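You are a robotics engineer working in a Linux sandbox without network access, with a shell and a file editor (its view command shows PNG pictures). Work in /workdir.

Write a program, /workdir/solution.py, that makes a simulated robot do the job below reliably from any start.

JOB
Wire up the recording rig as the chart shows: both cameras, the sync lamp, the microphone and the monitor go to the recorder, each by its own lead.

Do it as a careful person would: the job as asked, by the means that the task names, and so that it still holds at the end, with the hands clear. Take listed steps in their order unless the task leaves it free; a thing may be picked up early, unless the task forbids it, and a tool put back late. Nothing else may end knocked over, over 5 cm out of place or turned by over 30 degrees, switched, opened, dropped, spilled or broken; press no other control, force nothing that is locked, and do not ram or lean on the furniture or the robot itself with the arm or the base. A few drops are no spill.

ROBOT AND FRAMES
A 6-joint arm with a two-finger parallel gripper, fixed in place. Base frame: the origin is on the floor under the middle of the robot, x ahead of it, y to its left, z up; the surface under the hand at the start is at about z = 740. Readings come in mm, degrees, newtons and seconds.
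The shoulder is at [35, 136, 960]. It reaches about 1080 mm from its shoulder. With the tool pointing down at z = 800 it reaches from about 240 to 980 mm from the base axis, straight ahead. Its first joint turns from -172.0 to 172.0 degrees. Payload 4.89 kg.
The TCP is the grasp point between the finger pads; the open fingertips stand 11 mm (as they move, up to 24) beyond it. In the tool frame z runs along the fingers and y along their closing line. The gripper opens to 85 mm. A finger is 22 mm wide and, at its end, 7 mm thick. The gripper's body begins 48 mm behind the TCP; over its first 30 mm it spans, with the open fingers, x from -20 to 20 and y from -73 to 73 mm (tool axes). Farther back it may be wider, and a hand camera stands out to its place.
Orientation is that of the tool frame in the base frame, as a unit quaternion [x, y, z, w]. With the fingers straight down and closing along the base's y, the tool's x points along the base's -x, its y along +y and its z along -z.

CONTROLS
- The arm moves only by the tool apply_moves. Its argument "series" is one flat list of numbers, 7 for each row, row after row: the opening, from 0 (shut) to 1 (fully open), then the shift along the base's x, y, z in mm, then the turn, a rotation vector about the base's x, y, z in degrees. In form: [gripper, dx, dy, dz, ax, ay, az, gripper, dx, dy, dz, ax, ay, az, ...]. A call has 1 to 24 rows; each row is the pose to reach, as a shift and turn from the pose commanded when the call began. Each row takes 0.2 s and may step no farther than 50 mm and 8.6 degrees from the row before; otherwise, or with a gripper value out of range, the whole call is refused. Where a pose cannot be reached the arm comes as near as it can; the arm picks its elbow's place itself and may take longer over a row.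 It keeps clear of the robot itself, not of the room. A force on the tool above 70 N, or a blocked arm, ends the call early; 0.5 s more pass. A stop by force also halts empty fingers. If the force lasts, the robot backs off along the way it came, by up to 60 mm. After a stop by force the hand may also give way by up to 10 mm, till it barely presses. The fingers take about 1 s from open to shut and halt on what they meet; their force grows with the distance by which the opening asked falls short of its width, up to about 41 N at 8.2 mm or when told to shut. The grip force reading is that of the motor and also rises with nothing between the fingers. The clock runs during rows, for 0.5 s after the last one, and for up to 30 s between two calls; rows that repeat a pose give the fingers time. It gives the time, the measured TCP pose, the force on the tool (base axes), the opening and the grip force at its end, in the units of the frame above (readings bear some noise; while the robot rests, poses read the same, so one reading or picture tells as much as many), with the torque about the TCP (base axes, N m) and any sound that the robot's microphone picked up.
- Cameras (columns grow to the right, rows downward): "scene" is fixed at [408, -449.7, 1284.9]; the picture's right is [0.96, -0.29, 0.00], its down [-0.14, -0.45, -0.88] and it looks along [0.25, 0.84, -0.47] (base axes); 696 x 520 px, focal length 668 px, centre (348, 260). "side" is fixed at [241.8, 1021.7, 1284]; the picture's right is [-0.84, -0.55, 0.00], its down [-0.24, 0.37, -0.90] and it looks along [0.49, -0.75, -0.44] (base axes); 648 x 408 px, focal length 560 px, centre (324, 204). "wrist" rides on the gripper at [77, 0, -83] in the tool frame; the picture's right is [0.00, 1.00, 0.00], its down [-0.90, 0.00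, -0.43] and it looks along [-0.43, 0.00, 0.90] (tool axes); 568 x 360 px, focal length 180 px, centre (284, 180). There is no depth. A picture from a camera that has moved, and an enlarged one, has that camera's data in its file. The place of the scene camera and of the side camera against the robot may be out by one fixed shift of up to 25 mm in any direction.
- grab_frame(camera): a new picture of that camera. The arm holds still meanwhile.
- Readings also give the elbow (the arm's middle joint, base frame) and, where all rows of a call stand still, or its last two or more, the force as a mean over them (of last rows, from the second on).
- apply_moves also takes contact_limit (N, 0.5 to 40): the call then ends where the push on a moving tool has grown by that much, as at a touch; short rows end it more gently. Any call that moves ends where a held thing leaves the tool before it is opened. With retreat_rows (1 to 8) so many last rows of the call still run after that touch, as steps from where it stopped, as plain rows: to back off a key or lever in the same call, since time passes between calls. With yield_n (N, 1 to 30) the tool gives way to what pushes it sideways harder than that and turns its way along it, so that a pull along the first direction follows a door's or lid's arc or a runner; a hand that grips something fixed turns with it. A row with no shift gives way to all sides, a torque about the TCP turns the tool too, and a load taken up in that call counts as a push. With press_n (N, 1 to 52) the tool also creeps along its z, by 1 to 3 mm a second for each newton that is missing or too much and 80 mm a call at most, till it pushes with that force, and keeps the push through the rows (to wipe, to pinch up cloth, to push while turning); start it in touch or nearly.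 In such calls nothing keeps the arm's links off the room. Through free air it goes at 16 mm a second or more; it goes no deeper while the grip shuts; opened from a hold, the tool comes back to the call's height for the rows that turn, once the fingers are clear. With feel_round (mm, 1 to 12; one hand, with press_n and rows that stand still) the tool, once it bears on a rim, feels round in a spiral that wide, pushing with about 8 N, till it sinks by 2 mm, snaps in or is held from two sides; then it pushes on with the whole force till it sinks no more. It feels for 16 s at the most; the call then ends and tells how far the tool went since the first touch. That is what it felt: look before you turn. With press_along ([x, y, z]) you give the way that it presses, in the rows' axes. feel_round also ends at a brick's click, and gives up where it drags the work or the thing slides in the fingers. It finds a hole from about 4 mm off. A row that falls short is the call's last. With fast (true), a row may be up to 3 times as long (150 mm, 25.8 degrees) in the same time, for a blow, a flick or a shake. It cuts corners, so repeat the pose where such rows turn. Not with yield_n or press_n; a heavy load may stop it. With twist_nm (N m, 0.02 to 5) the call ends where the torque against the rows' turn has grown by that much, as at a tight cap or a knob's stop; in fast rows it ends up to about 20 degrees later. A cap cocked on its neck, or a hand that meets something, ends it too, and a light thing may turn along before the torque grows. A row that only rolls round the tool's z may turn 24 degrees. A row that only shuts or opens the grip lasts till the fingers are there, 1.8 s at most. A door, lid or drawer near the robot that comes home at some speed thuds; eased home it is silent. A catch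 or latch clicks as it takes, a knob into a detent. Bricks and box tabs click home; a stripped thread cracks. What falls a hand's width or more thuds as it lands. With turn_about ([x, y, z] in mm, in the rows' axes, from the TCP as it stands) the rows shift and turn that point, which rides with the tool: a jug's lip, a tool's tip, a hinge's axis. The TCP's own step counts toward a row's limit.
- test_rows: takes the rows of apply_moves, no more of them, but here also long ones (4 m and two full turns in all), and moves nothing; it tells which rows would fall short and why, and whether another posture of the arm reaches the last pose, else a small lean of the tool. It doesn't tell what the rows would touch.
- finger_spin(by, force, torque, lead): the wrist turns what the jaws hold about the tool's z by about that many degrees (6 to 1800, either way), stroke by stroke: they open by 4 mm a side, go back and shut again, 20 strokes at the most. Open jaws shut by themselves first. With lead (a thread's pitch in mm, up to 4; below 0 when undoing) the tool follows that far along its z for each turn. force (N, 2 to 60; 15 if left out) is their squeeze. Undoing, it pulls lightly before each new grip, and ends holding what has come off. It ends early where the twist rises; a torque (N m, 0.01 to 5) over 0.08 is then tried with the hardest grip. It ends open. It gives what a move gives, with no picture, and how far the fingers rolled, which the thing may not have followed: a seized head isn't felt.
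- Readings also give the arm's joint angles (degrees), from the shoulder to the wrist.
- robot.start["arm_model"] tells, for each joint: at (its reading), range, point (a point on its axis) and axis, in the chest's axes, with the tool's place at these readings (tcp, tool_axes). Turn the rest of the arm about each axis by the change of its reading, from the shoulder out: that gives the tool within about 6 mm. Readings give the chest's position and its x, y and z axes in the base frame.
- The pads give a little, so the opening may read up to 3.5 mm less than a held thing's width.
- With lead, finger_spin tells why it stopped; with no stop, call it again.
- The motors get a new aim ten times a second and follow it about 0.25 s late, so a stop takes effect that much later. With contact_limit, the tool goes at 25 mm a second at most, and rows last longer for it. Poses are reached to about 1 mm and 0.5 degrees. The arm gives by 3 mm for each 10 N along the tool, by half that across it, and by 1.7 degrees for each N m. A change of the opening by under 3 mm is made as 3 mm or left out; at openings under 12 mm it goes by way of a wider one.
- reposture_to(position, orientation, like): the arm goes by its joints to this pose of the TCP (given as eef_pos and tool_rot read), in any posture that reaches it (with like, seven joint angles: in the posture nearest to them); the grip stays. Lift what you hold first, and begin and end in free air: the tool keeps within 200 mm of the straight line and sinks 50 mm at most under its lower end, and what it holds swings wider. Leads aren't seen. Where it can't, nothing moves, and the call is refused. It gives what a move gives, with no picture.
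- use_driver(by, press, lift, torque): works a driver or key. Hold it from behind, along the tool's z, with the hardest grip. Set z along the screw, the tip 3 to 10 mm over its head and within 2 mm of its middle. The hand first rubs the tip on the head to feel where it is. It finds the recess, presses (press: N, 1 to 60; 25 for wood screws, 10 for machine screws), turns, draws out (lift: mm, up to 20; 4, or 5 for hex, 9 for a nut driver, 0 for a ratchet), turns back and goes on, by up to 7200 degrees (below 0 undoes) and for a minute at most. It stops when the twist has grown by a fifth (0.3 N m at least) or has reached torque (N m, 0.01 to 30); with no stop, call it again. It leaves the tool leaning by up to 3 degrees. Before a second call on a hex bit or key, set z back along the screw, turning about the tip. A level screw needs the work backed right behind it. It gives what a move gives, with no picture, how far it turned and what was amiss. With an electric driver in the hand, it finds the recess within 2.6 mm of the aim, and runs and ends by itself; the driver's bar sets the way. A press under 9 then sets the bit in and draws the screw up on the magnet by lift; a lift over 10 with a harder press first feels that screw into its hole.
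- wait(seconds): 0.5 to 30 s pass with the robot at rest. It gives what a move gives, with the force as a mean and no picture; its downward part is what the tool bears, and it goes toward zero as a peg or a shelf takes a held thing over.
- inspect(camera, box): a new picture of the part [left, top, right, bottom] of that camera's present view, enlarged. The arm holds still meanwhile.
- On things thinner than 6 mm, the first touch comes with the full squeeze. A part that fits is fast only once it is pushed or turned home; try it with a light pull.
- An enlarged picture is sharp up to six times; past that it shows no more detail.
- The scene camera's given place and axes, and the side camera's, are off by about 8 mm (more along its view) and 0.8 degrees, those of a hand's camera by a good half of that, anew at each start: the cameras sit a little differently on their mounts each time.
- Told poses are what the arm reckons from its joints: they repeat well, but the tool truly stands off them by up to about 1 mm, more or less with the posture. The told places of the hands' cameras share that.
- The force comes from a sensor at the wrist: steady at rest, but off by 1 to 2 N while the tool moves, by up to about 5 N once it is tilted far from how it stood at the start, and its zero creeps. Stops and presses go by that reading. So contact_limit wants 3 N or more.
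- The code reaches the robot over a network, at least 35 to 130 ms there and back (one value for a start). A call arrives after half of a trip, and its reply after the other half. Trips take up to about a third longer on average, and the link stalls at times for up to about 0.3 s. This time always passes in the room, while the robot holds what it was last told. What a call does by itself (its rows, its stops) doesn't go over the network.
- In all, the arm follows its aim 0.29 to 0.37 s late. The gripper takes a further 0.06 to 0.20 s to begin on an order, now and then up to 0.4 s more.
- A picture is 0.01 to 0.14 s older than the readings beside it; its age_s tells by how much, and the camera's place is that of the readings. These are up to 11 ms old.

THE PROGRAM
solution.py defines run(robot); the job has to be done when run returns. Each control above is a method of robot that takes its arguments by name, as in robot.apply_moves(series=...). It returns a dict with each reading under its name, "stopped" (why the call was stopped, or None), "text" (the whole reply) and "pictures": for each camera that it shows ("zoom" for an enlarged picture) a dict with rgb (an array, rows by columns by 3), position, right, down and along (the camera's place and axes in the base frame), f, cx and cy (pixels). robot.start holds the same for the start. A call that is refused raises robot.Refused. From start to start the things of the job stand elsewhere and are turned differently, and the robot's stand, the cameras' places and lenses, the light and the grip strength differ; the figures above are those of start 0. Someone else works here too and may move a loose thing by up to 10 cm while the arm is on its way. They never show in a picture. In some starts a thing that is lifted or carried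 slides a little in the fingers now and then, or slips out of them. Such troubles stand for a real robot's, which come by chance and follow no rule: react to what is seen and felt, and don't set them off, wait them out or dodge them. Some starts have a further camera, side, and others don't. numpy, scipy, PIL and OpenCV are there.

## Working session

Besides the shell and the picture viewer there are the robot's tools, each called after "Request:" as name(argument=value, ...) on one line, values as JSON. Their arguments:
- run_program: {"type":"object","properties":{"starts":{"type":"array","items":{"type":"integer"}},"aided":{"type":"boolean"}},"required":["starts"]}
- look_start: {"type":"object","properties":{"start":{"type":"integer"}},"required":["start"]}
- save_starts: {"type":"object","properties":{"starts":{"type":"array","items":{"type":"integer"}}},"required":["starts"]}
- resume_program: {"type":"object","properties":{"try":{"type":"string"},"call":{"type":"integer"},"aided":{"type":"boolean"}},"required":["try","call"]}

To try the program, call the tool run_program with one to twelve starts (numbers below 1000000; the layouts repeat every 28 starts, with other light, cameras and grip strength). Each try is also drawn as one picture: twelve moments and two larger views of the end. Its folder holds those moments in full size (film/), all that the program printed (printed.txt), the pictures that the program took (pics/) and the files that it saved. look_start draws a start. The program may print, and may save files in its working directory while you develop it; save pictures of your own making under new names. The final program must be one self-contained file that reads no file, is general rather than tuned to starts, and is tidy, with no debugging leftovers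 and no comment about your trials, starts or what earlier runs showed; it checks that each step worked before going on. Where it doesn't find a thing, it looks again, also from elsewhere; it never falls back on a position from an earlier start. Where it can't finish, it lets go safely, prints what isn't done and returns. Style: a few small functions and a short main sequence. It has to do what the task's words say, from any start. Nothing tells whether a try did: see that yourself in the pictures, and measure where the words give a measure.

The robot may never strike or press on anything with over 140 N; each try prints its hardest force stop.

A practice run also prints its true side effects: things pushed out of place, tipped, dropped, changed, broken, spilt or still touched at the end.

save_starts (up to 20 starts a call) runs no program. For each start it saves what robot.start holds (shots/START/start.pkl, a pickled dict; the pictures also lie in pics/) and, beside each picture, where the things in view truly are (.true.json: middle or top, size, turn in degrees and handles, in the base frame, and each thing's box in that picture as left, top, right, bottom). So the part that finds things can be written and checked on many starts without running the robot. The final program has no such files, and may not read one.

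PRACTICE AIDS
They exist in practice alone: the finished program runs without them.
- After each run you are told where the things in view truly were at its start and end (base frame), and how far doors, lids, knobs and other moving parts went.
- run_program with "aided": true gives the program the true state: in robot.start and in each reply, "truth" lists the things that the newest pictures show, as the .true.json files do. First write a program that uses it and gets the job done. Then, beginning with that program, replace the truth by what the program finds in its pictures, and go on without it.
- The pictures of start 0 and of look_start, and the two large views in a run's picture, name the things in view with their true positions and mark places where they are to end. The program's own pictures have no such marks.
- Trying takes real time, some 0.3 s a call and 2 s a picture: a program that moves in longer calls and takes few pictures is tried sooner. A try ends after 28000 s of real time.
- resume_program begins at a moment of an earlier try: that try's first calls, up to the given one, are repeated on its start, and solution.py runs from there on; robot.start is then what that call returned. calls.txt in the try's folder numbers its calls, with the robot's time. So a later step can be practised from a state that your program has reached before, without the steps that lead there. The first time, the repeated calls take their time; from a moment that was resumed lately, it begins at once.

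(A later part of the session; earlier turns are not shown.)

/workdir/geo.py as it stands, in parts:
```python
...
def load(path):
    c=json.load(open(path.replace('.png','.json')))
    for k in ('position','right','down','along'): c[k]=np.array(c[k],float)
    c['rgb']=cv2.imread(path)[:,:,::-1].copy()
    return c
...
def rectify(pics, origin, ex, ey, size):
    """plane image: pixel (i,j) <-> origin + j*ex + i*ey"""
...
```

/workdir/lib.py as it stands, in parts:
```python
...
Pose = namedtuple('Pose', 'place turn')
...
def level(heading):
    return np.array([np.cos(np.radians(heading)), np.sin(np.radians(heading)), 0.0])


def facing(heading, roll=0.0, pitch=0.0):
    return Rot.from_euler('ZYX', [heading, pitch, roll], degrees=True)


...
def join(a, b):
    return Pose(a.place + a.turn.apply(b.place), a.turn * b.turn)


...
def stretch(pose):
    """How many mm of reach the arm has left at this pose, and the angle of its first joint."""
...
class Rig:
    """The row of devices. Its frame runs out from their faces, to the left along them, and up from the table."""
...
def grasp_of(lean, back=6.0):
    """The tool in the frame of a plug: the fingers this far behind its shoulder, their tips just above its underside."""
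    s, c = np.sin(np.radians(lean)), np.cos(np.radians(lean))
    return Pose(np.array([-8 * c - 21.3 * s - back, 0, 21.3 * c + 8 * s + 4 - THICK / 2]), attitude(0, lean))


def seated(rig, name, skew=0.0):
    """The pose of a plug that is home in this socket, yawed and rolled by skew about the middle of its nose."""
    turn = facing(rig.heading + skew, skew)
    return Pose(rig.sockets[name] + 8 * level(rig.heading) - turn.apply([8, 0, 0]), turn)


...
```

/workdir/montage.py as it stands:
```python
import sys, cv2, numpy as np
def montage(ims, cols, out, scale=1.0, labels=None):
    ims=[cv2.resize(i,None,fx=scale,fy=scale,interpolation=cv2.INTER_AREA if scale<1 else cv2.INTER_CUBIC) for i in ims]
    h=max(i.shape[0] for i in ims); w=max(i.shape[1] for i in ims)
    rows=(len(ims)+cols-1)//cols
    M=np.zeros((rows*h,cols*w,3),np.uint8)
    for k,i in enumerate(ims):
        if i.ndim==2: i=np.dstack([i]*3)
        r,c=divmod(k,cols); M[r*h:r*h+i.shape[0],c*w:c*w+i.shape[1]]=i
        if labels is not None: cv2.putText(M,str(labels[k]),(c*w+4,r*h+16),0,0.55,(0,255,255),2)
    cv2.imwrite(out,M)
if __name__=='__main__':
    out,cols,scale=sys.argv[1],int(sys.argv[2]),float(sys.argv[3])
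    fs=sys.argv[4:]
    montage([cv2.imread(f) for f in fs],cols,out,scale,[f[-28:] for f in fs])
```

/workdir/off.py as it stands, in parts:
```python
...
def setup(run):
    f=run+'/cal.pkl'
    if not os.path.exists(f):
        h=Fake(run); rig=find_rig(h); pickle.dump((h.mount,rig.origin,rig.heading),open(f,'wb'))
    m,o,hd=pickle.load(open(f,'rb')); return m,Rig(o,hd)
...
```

View /workdir/v/a.png

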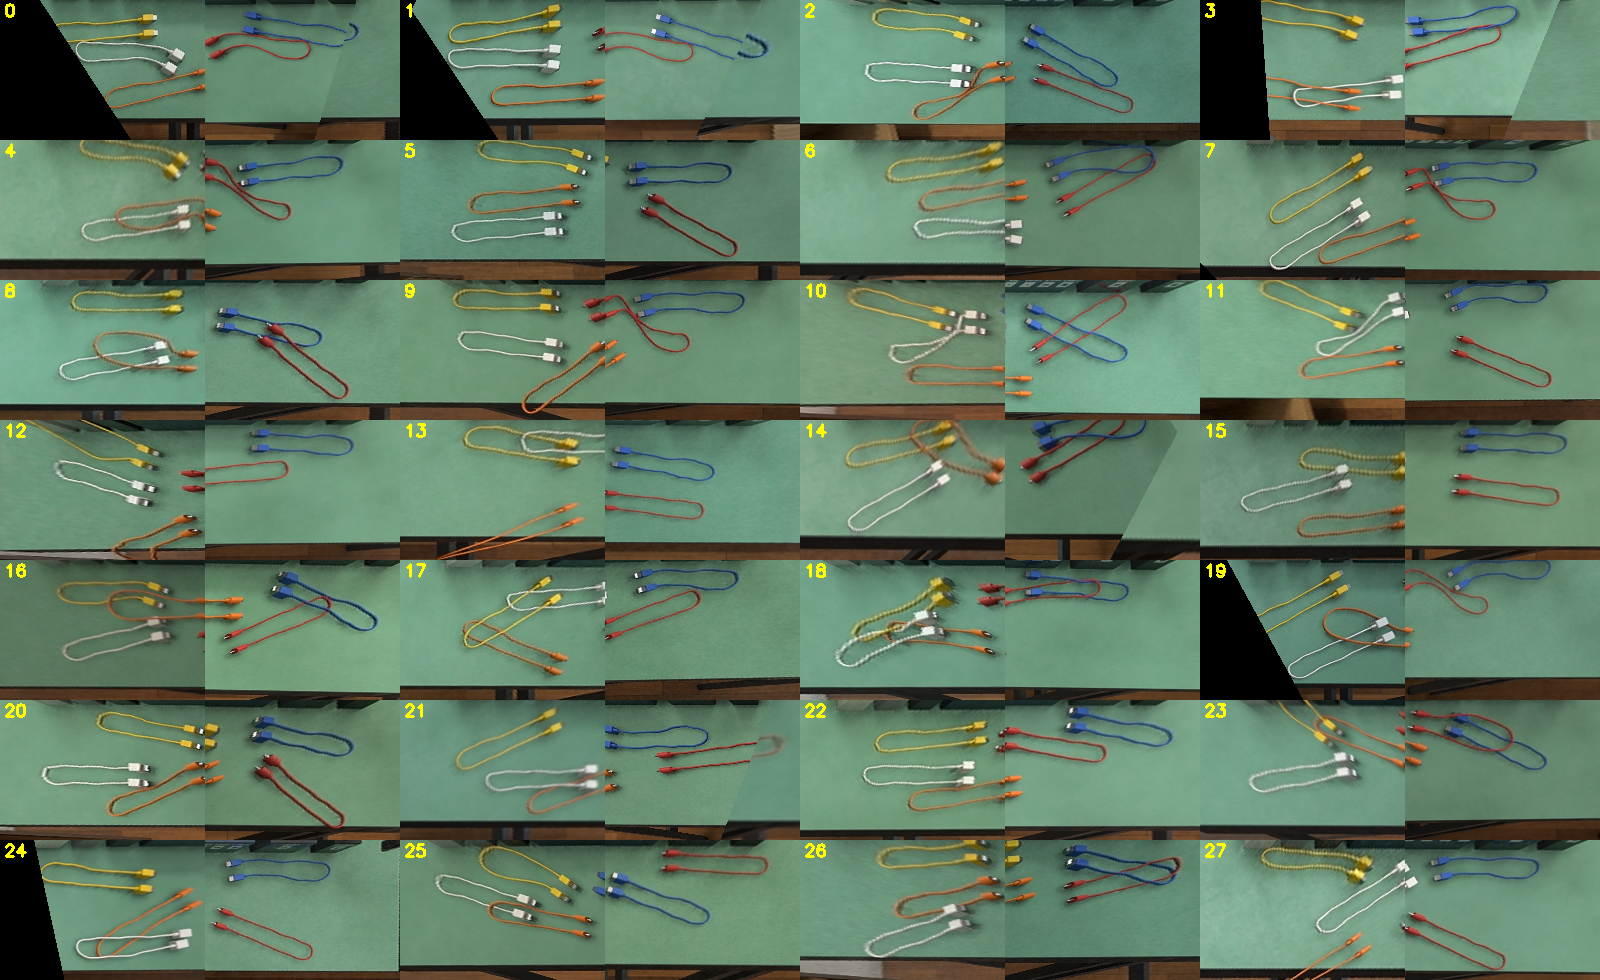

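```bash
cd /workdir && cat > t_ext.py <<'E'
import geo, cv2, numpy as np, glob, pickle, json
from montage import montage
ims=[];lab=[]
for s in range(28):
    f=glob.glob(f'shots/{s}/pics/000_side.png')
    if not f: continue
    c=geo.load(f[0]); d=geo.load(f'shots/{s}/pics/000_scene.png')
    im=geo.rectify([c,d],[1400,1200,740],[0,-5,0],[-5,0,0],(240,360))[:,:,::-1].copy()
    for y in (0,-250,-500): cv2.line(im,(int((1200-y)/5),0),(int((1200-y)/5),240),(255,0,255),1)
    for x in (500,1000): cv2.line(im,(0,int((1400-x)/5)),(360,int((1400-x)/5)),(255,0,255),1)
    ims.append(im);lab.append(s)
montage(ims[:12],4,'v/a.png',1,lab)
print(lab)
E
python3 t_ext.py; python3 -c "
import pickle,numpy as np
np.set_printoptions(suppress=True,precision=1)
r=pickle.load(open('/workdir/rigs.pkl','rb')); print(type(r)); 
for k in r: print(k, r[k] if isinstance(r,dict) else '')" | head -40
```

```text
[0, 1, 2, 3, 4, 5, 6, 7, 8, 9, 10, 11, 12, 13, 14, 15, 16, 17, 18, 19, 20, 21, 22, 23, 24, 25, 26, 27]
<class 'dict'>
0 (np.float32(0.86672825), array([786., 336., 780.]), 0, 'scene')
1 (np.float32(0.8067867), array([650., 320., 780.]), 0, 'wrist')
2 (np.float32(0.84843385), array([710., 386., 780.]), 0, 'side')
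3 (np.float32(0.7798279), array([746., 332., 780.]), 0, 'wrist')
4 (np.float32(0.8869289), array([662., 370., 780.]), 0, 'scene')
5 (np.float32(0.7868631), array([698., 326., 780.]), 0, 'wrist')
6 (np.float32(0.863176), array([702., 376., 780.]), 0, 'wrist')
7 (np.float32(0.60383195), array([658., 426., 780.]), 0, 'wrist')
8 (np.float32(0.8058404), array([802., 260., 780.]), 0, 'side')
9 (np.float32(0.7864493), array([658., 418., 780.]), 0, 'side')
10 (np.float32(0.83006185), array([702., 420., 780.]), 0, 'wrist')
11 (np.float32(0.719038), array([638., 432., 780.]), 0, 'scene')
12 (np.float32(0.9005724), array([762., 330., 780.]), 0, 'scene')
13 (np.float32(0.7057007), array([650., 376., 780.]), 0, 'scene')
14 (np.float32(0.86886096), array([702., 370., 780.]), 0, 'wrist')
15 (np.float32(0.7912791), array([670., 356., 780.]), 0, 'scene')
16 (np.float32(0.77751726), array([670., 502., 780.]), 0, 'side')
17 (np.float32(0.7969793), array([750., 368., 780.]), 0, 'wrist')
18 (np.float32(0.80248094), array([702., 424., 780.]), 0, 'wrist')
19 (np.float32(0.84952193), array([694., 324., 780.]), 0, 'wrist')
20 (np.float32(0.83010817), array([658., 382., 780.]), 0, 'side')
21 (np.float32(0.8925795), array([754., 336., 780.]), 0, 'scene')
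22 (np.float32(0.84677756), array([826., 302., 780.]), 0, 'scene')
23 (np.float32(0.8580965), array([818., 282., 780.]), 0, 'side')
24 (np.float32(0.69836515), array([674., 220., 780.]), 0, 'side')
25 (np.float32(0.8064401), array([750., 342., 780.]), 0, 'scene')
26 (np.float32(0.6497489), array([650., 426., 780.]), 0, 'wrist')
27 (np.float32(0.8441588), array([666., 316., 780.]), 0, 'wrist')
```

View /workdir/v/a.png

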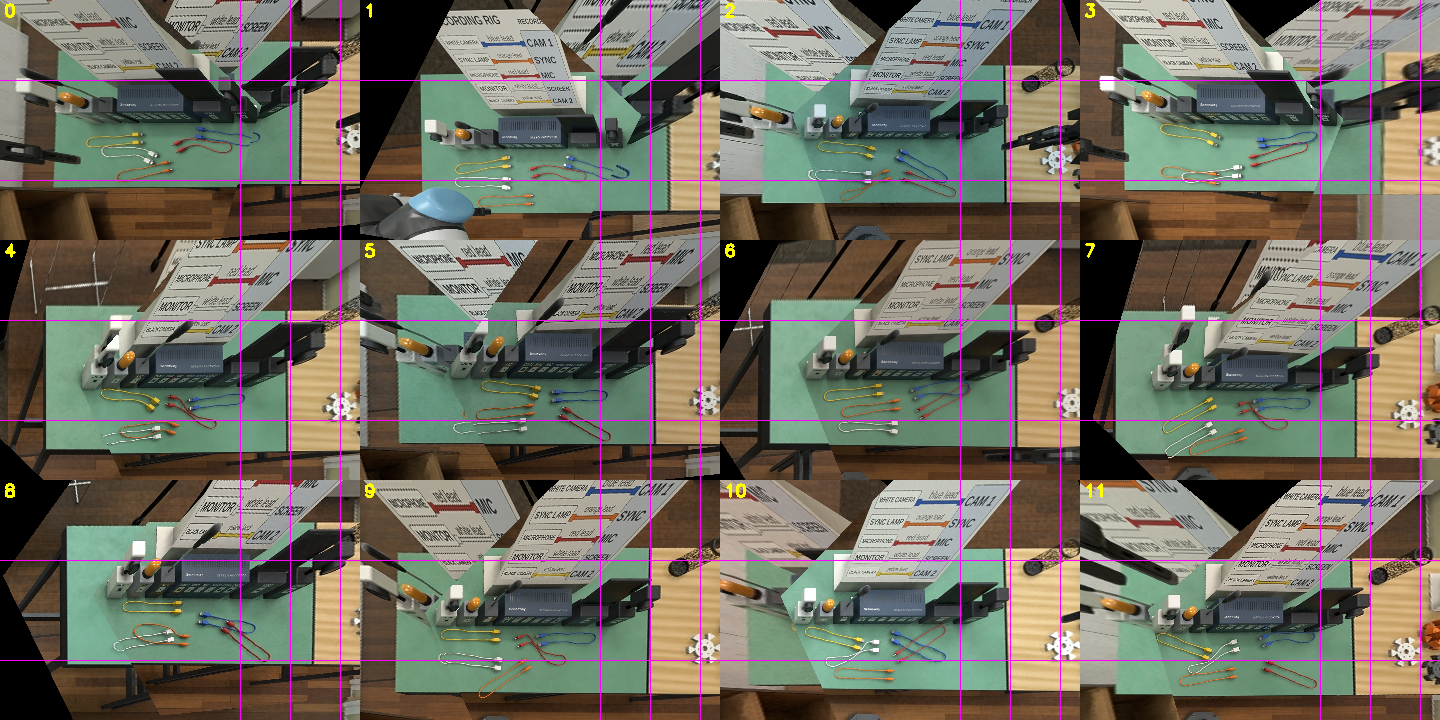

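```bash
cd /workdir
python3 - <<'E'
import json,glob,numpy as np
from off import *
for s in range(28):
    T={}
    for f in glob.glob(f'shots/{s}/pics/*.true.json'):
        for t in json.load(open(f))['things']: T[t['name']]=t
    if s==0: print(list(T)); print([ (k,v) for k,v in T.items() if 'lead' not in k and 'plug' not in k][:3])
E
cat reach.py | head -40; grep -h "held thing left" runs/*/log.txt | cut -c1-200; grep -c "" runs/014*/calls.txt; tail -3 runs/014_start1/calls.txt | cut -c1-300; cat runs/014_start1/printed.txt | head
```

```text
['blue lead', 'blue plug', 'orange lead', 'orange plug', 'red lead', 'red plug', 'white lead', 'white plug', 'yellow lead', 'yellow plug']
[]
from base import *
import pickle
def slack(tcp,turn):
    z=turn.apply([0,0,1.]); W=tcp-242*z-[60,0,960]
    r=np.hypot(*W[:2]); q=np.arctan2(W[1],W[0])-np.arcsin(134/r)
    ax=np.array([-np.sin(q),np.cos(q),0]); d=np.cross(z,ax); d/=np.linalg.norm(d)
    return 817-np.linalg.norm(W-134*ax-100*d)
if __name__=='__main__':
    print(slack(np.array([709.1,749.4,843.2]),attitude(0,30)))
    R=pickle.load(open('rigs.pkl','rb'))
    for s,(sc,mid,hd,cam) in R.items():
        S=mid+[0,387.5,0]
        row=[]
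        for L in (15,25,35,45,55,65,75):
            t=attitude(0,L); row.append(round(slack(S-[14,0,0]-t.apply([0,0,20]),t)))
        print(s,round(float(sc),2),cam,mid[:2].round(),row)
  FAILED the hand was stopped on its way stopped in row 2: the held thing left the tool; the commanded pose is now the measured one [145.4  36.5 105.4]
runs/014_start0/calls.txt:1496
runs/014_start1/calls.txt:1537
runs/014_start25/calls.txt:2181
1535 2036.0 s inspect
1536 2037.7 s apply_moves
1537 2040.4 s apply_moves
not done: ['CAM 1', 'black camera']
```

```bash
cd /workdir && cat > t_reach.py <<'E'
from off import *
R=pickle.load(open('rigs.pkl','rb'))
for s,(sc,mid,hd,cam) in R.items():
    rig=Rig(np.array(mid),0)
    best=[]
    for back in (6,12,18):
        best.append(max((round(stretch(join(seated(rig,'white camera'),grasp_of(l,back)))[0]),l) for l in range(25,70,5)))
    if best[0][0]<25:
        row=[]
        for yaw,roll in [(3,0),(6,0),(10,0),(0,3),(0,6),(0,10),(0,20),(0,30),(3,3)]:
            turn=facing(yaw,roll); p=Pose(rig.sockets['white camera']+8*level(0)-turn.apply([8,0,0]),turn)
            row.append(((yaw,roll),max(round(stretch(join(p,grasp_of(l,6)))[0]) for l in range(25,70,5))-best[0][0]))
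        print(s,mid[:2],best,row)
for r in ['011_start16','005_start18','011_start25','014_start0']:
    try:
        m,rig=setup('runs/'+r); print(r,rig.origin,rig.heading,[round(stretch(join(seated(rig,'white camera'),grasp_of(l,6)))[0]) for l in range(25,70,5)])
    except Exception as e: print(r,repr(e))
E
python3 t_reach.py; cat runs/011_start16/log.txt | cut -c1-220 | head -40
```

```text
0 [786. 336.] [(16, 55), (20, 55), (24, 50)] [((3, 0), 7), ((6, 0), 15), ((10, 0), 24), ((0, 3), 6), ((0, 6), 11), ((0, 10), 18), ((0, 20), 35), ((0, 30), 51), ((3, 3), 13)]
2 [710. 386.] [(19, 50), (22, 50), (25, 50)] [((3, 0), 7), ((6, 0), 15), ((10, 0), 24), ((0, 3), 6), ((0, 6), 11), ((0, 10), 19), ((0, 20), 39), ((0, 30), 56), ((3, 3), 13)]
7 [658. 426.] [(10, 50), (13, 50), (16, 50)] [((3, 0), 8), ((6, 0), 16), ((10, 0), 26), ((0, 3), 6), ((0, 6), 12), ((0, 10), 21), ((0, 20), 42), ((0, 30), 62), ((3, 3), 14)]
9 [658. 418.] [(17, 50), (20, 50), (23, 50)] [((3, 0), 8), ((6, 0), 16), ((10, 0), 26), ((0, 3), 6), ((0, 6), 12), ((0, 10), 21), ((0, 20), 42), ((0, 30), 62), ((3, 3), 14)]
10 [702. 420.] [(-6, 50), (-3, 50), (0, 50)] [((3, 0), 8), ((6, 0), 15), ((10, 0), 25), ((0, 3), 6), ((0, 6), 12), ((0, 10), 20), ((0, 20), 40), ((0, 30), 58), ((3, 3), 13)]
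11 [638. 432.] [(14, 50), (17, 50), (19, 50)] [((3, 0), 8), ((6, 0), 16), ((10, 0), 26), ((0, 3), 6), ((0, 6), 13), ((0, 10), 21), ((0, 20), 43), ((0, 30), 63), ((3, 3), 14)]
16 [670. 502.] [(-63, 50), (-60, 50), (-58, 55)] [((3, 0), 8), ((6, 0), 16), ((10, 0), 26), ((0, 3), 6), ((0, 6), 12), ((0, 10), 21), ((0, 20), 43), ((0, 30), 63), ((3, 3), 14)]
17 [750. 368.] [(12, 50), (15, 55), (18, 55)] [((3, 0), 7), ((6, 0), 14), ((10, 0), 24), ((0, 3), 5), ((0, 6), 11), ((0, 10), 18), ((0, 20), 37), ((0, 30), 53), ((3, 3), 13)]
18 [702. 424.] [(-10, 55), (-7, 55), (-4, 55)] [((3, 0), 8), ((6, 0), 16), ((10, 0), 25), ((0, 3), 6), ((0, 6), 12), ((0, 10), 20), ((0, 20), 41), ((0, 30), 59), ((3, 3), 14)]
22 [826. 302.] [(17, 55), (21, 55), (25, 55)] [((3, 0), 7), ((6, 0), 14), ((10, 0), 23), ((0, 3), 5), ((0, 6), 11), ((0, 10), 17), ((0, 20), 33), ((0, 30), 47), ((3, 3), 12)]
26 [650. 426.] [(14, 50), (17, 50), (19, 50)] [((3, 0), 8), ((6, 0), 16), ((10, 0), 25), ((0, 3), 6), ((0, 6), 12), ((0, 10), 21), ((0, 20), 42), ((0, 30), 62), ((3, 3), 14)]
011_start16 [649.7 471.6 740. ] 0.06882259994405085 [-52, -44, -37, -32, -28, -26, -27, -31, -38]
005_start18 Failed('the recorder was not found')
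011_start25 [748.6 369.7 740. ] -0.21164686211859493 [-22, -12, -4, 3, 8, 10, 9, 6, -1]
014_start0 [798.3 319.3 740. ] -0.17100679287832873 [-15, -4, 6, 13, 18, 21, 20, 17, 11]
mount [ 1.8  2.2  2.4  0.1 -0.3 -0.2] [649.7 471.6 740. ] 0.06882259994405085
white camera [  0.1 385.4  43.1]
sync lamp [ -0.9 290.6  42.3]
microphone [ -0.4 200.2  42.3]
CAM 1 [  0.4 115.   42.9]
SYNC [-0.9 69.4 41.8]
MIC [-0.5 23.  42.2]
PHONES [ -0.4 -23.2  42.1]
SCREEN [  0.  -69.   42.5]
CAM 2 [   0.2 -115.    42.4]
monitor [   0.9 -245.2   42.6]
black camera [   1.4 -385.    42.7]
blue [614.2 332.9 746.5] [72.  0.  0.] true [616.1 333.8 746.5] [71.  0.  0.]
blue [579.2 347.8 746.5] [72.  0.  0.] true [580.1 347.8 747.5] [71.  0.  0.]
blue [568.4 300.6 746.5] [-96.   0.   0.] true [580.1 347.8 747.5] [71.  0.  0.]
blue [604.5 285.6 746.5] [-96.   0.   0.] true [616.1 333.8 746.5] [71.  0.  0.]
orange [514.2 443.4 746.5] [-88.   0.   0.] true [514.2 442.  746.5] [-89.   0.   0.]
  width 12.9 25.6
orange [554.2 443.5 746.5] [-88.   0.   0.] true [554.2 443.  746.5] [-89.   0.   0.]
orange [518.1 491.2 746.5] [80.  0.  0.] true [514.2 442.  746.5] [-89.   0.   0.]
orange [551.2 491.4 746.5] [96.  0.  0.] true [554.2 443.  746.5] [-89.   0.   0.]
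red [427.5 452.3 746.5] [112.   0.   0.] true [427.1 450.  746.5] [114.   0.   0.]
  width 12.9 25.7
red [464.5 468.4 746.5] [112.   0.   0.] true [463.1 467.  746.5] [114.   0.   0.]
red [449.6 409.7 746.5] [-56.   0.   0.] true [427.1 450.  746.5] [114.   0.   0.]
red [486.6 425.8 746.5] [-56.   0.   0.] true [463.1 467.  746.5] [114.   0.   0.]
white [464.9 559.1 746.5] [-72.   0.   0.] true [462.3 557.9 746.5] [-77.   0.   0.]
  width 20.0 25.4
white [500.  567.6 746.5] [-80.   0.   0.] true [501.3 566.9 746.5] [-77.   0.   0.]
white [446.6 603.5 746.5] [120.   0.   0.] true [462.3 557.9 746.5] [-77.   0.   0.]
white [496.  615.4 746.5] [88.  0.  0.] true [501.3 566.9 746.5] [-77.   0.   0.]
yellow [544.3 583.5 746.5] [-112.    0.    0.] true [543.7 579.3 746.5] [-110.    0.    0.]
yellow [582.3 570.5 746.5] [-112.    0.    0.] true [581.7 565.3 746.5] [-110.    0.    0.]
yellow [600.8 814.5 746.5] [88.  0.  0.] true [543.7 579.3 746.5] [-110.    0.    0.]
```

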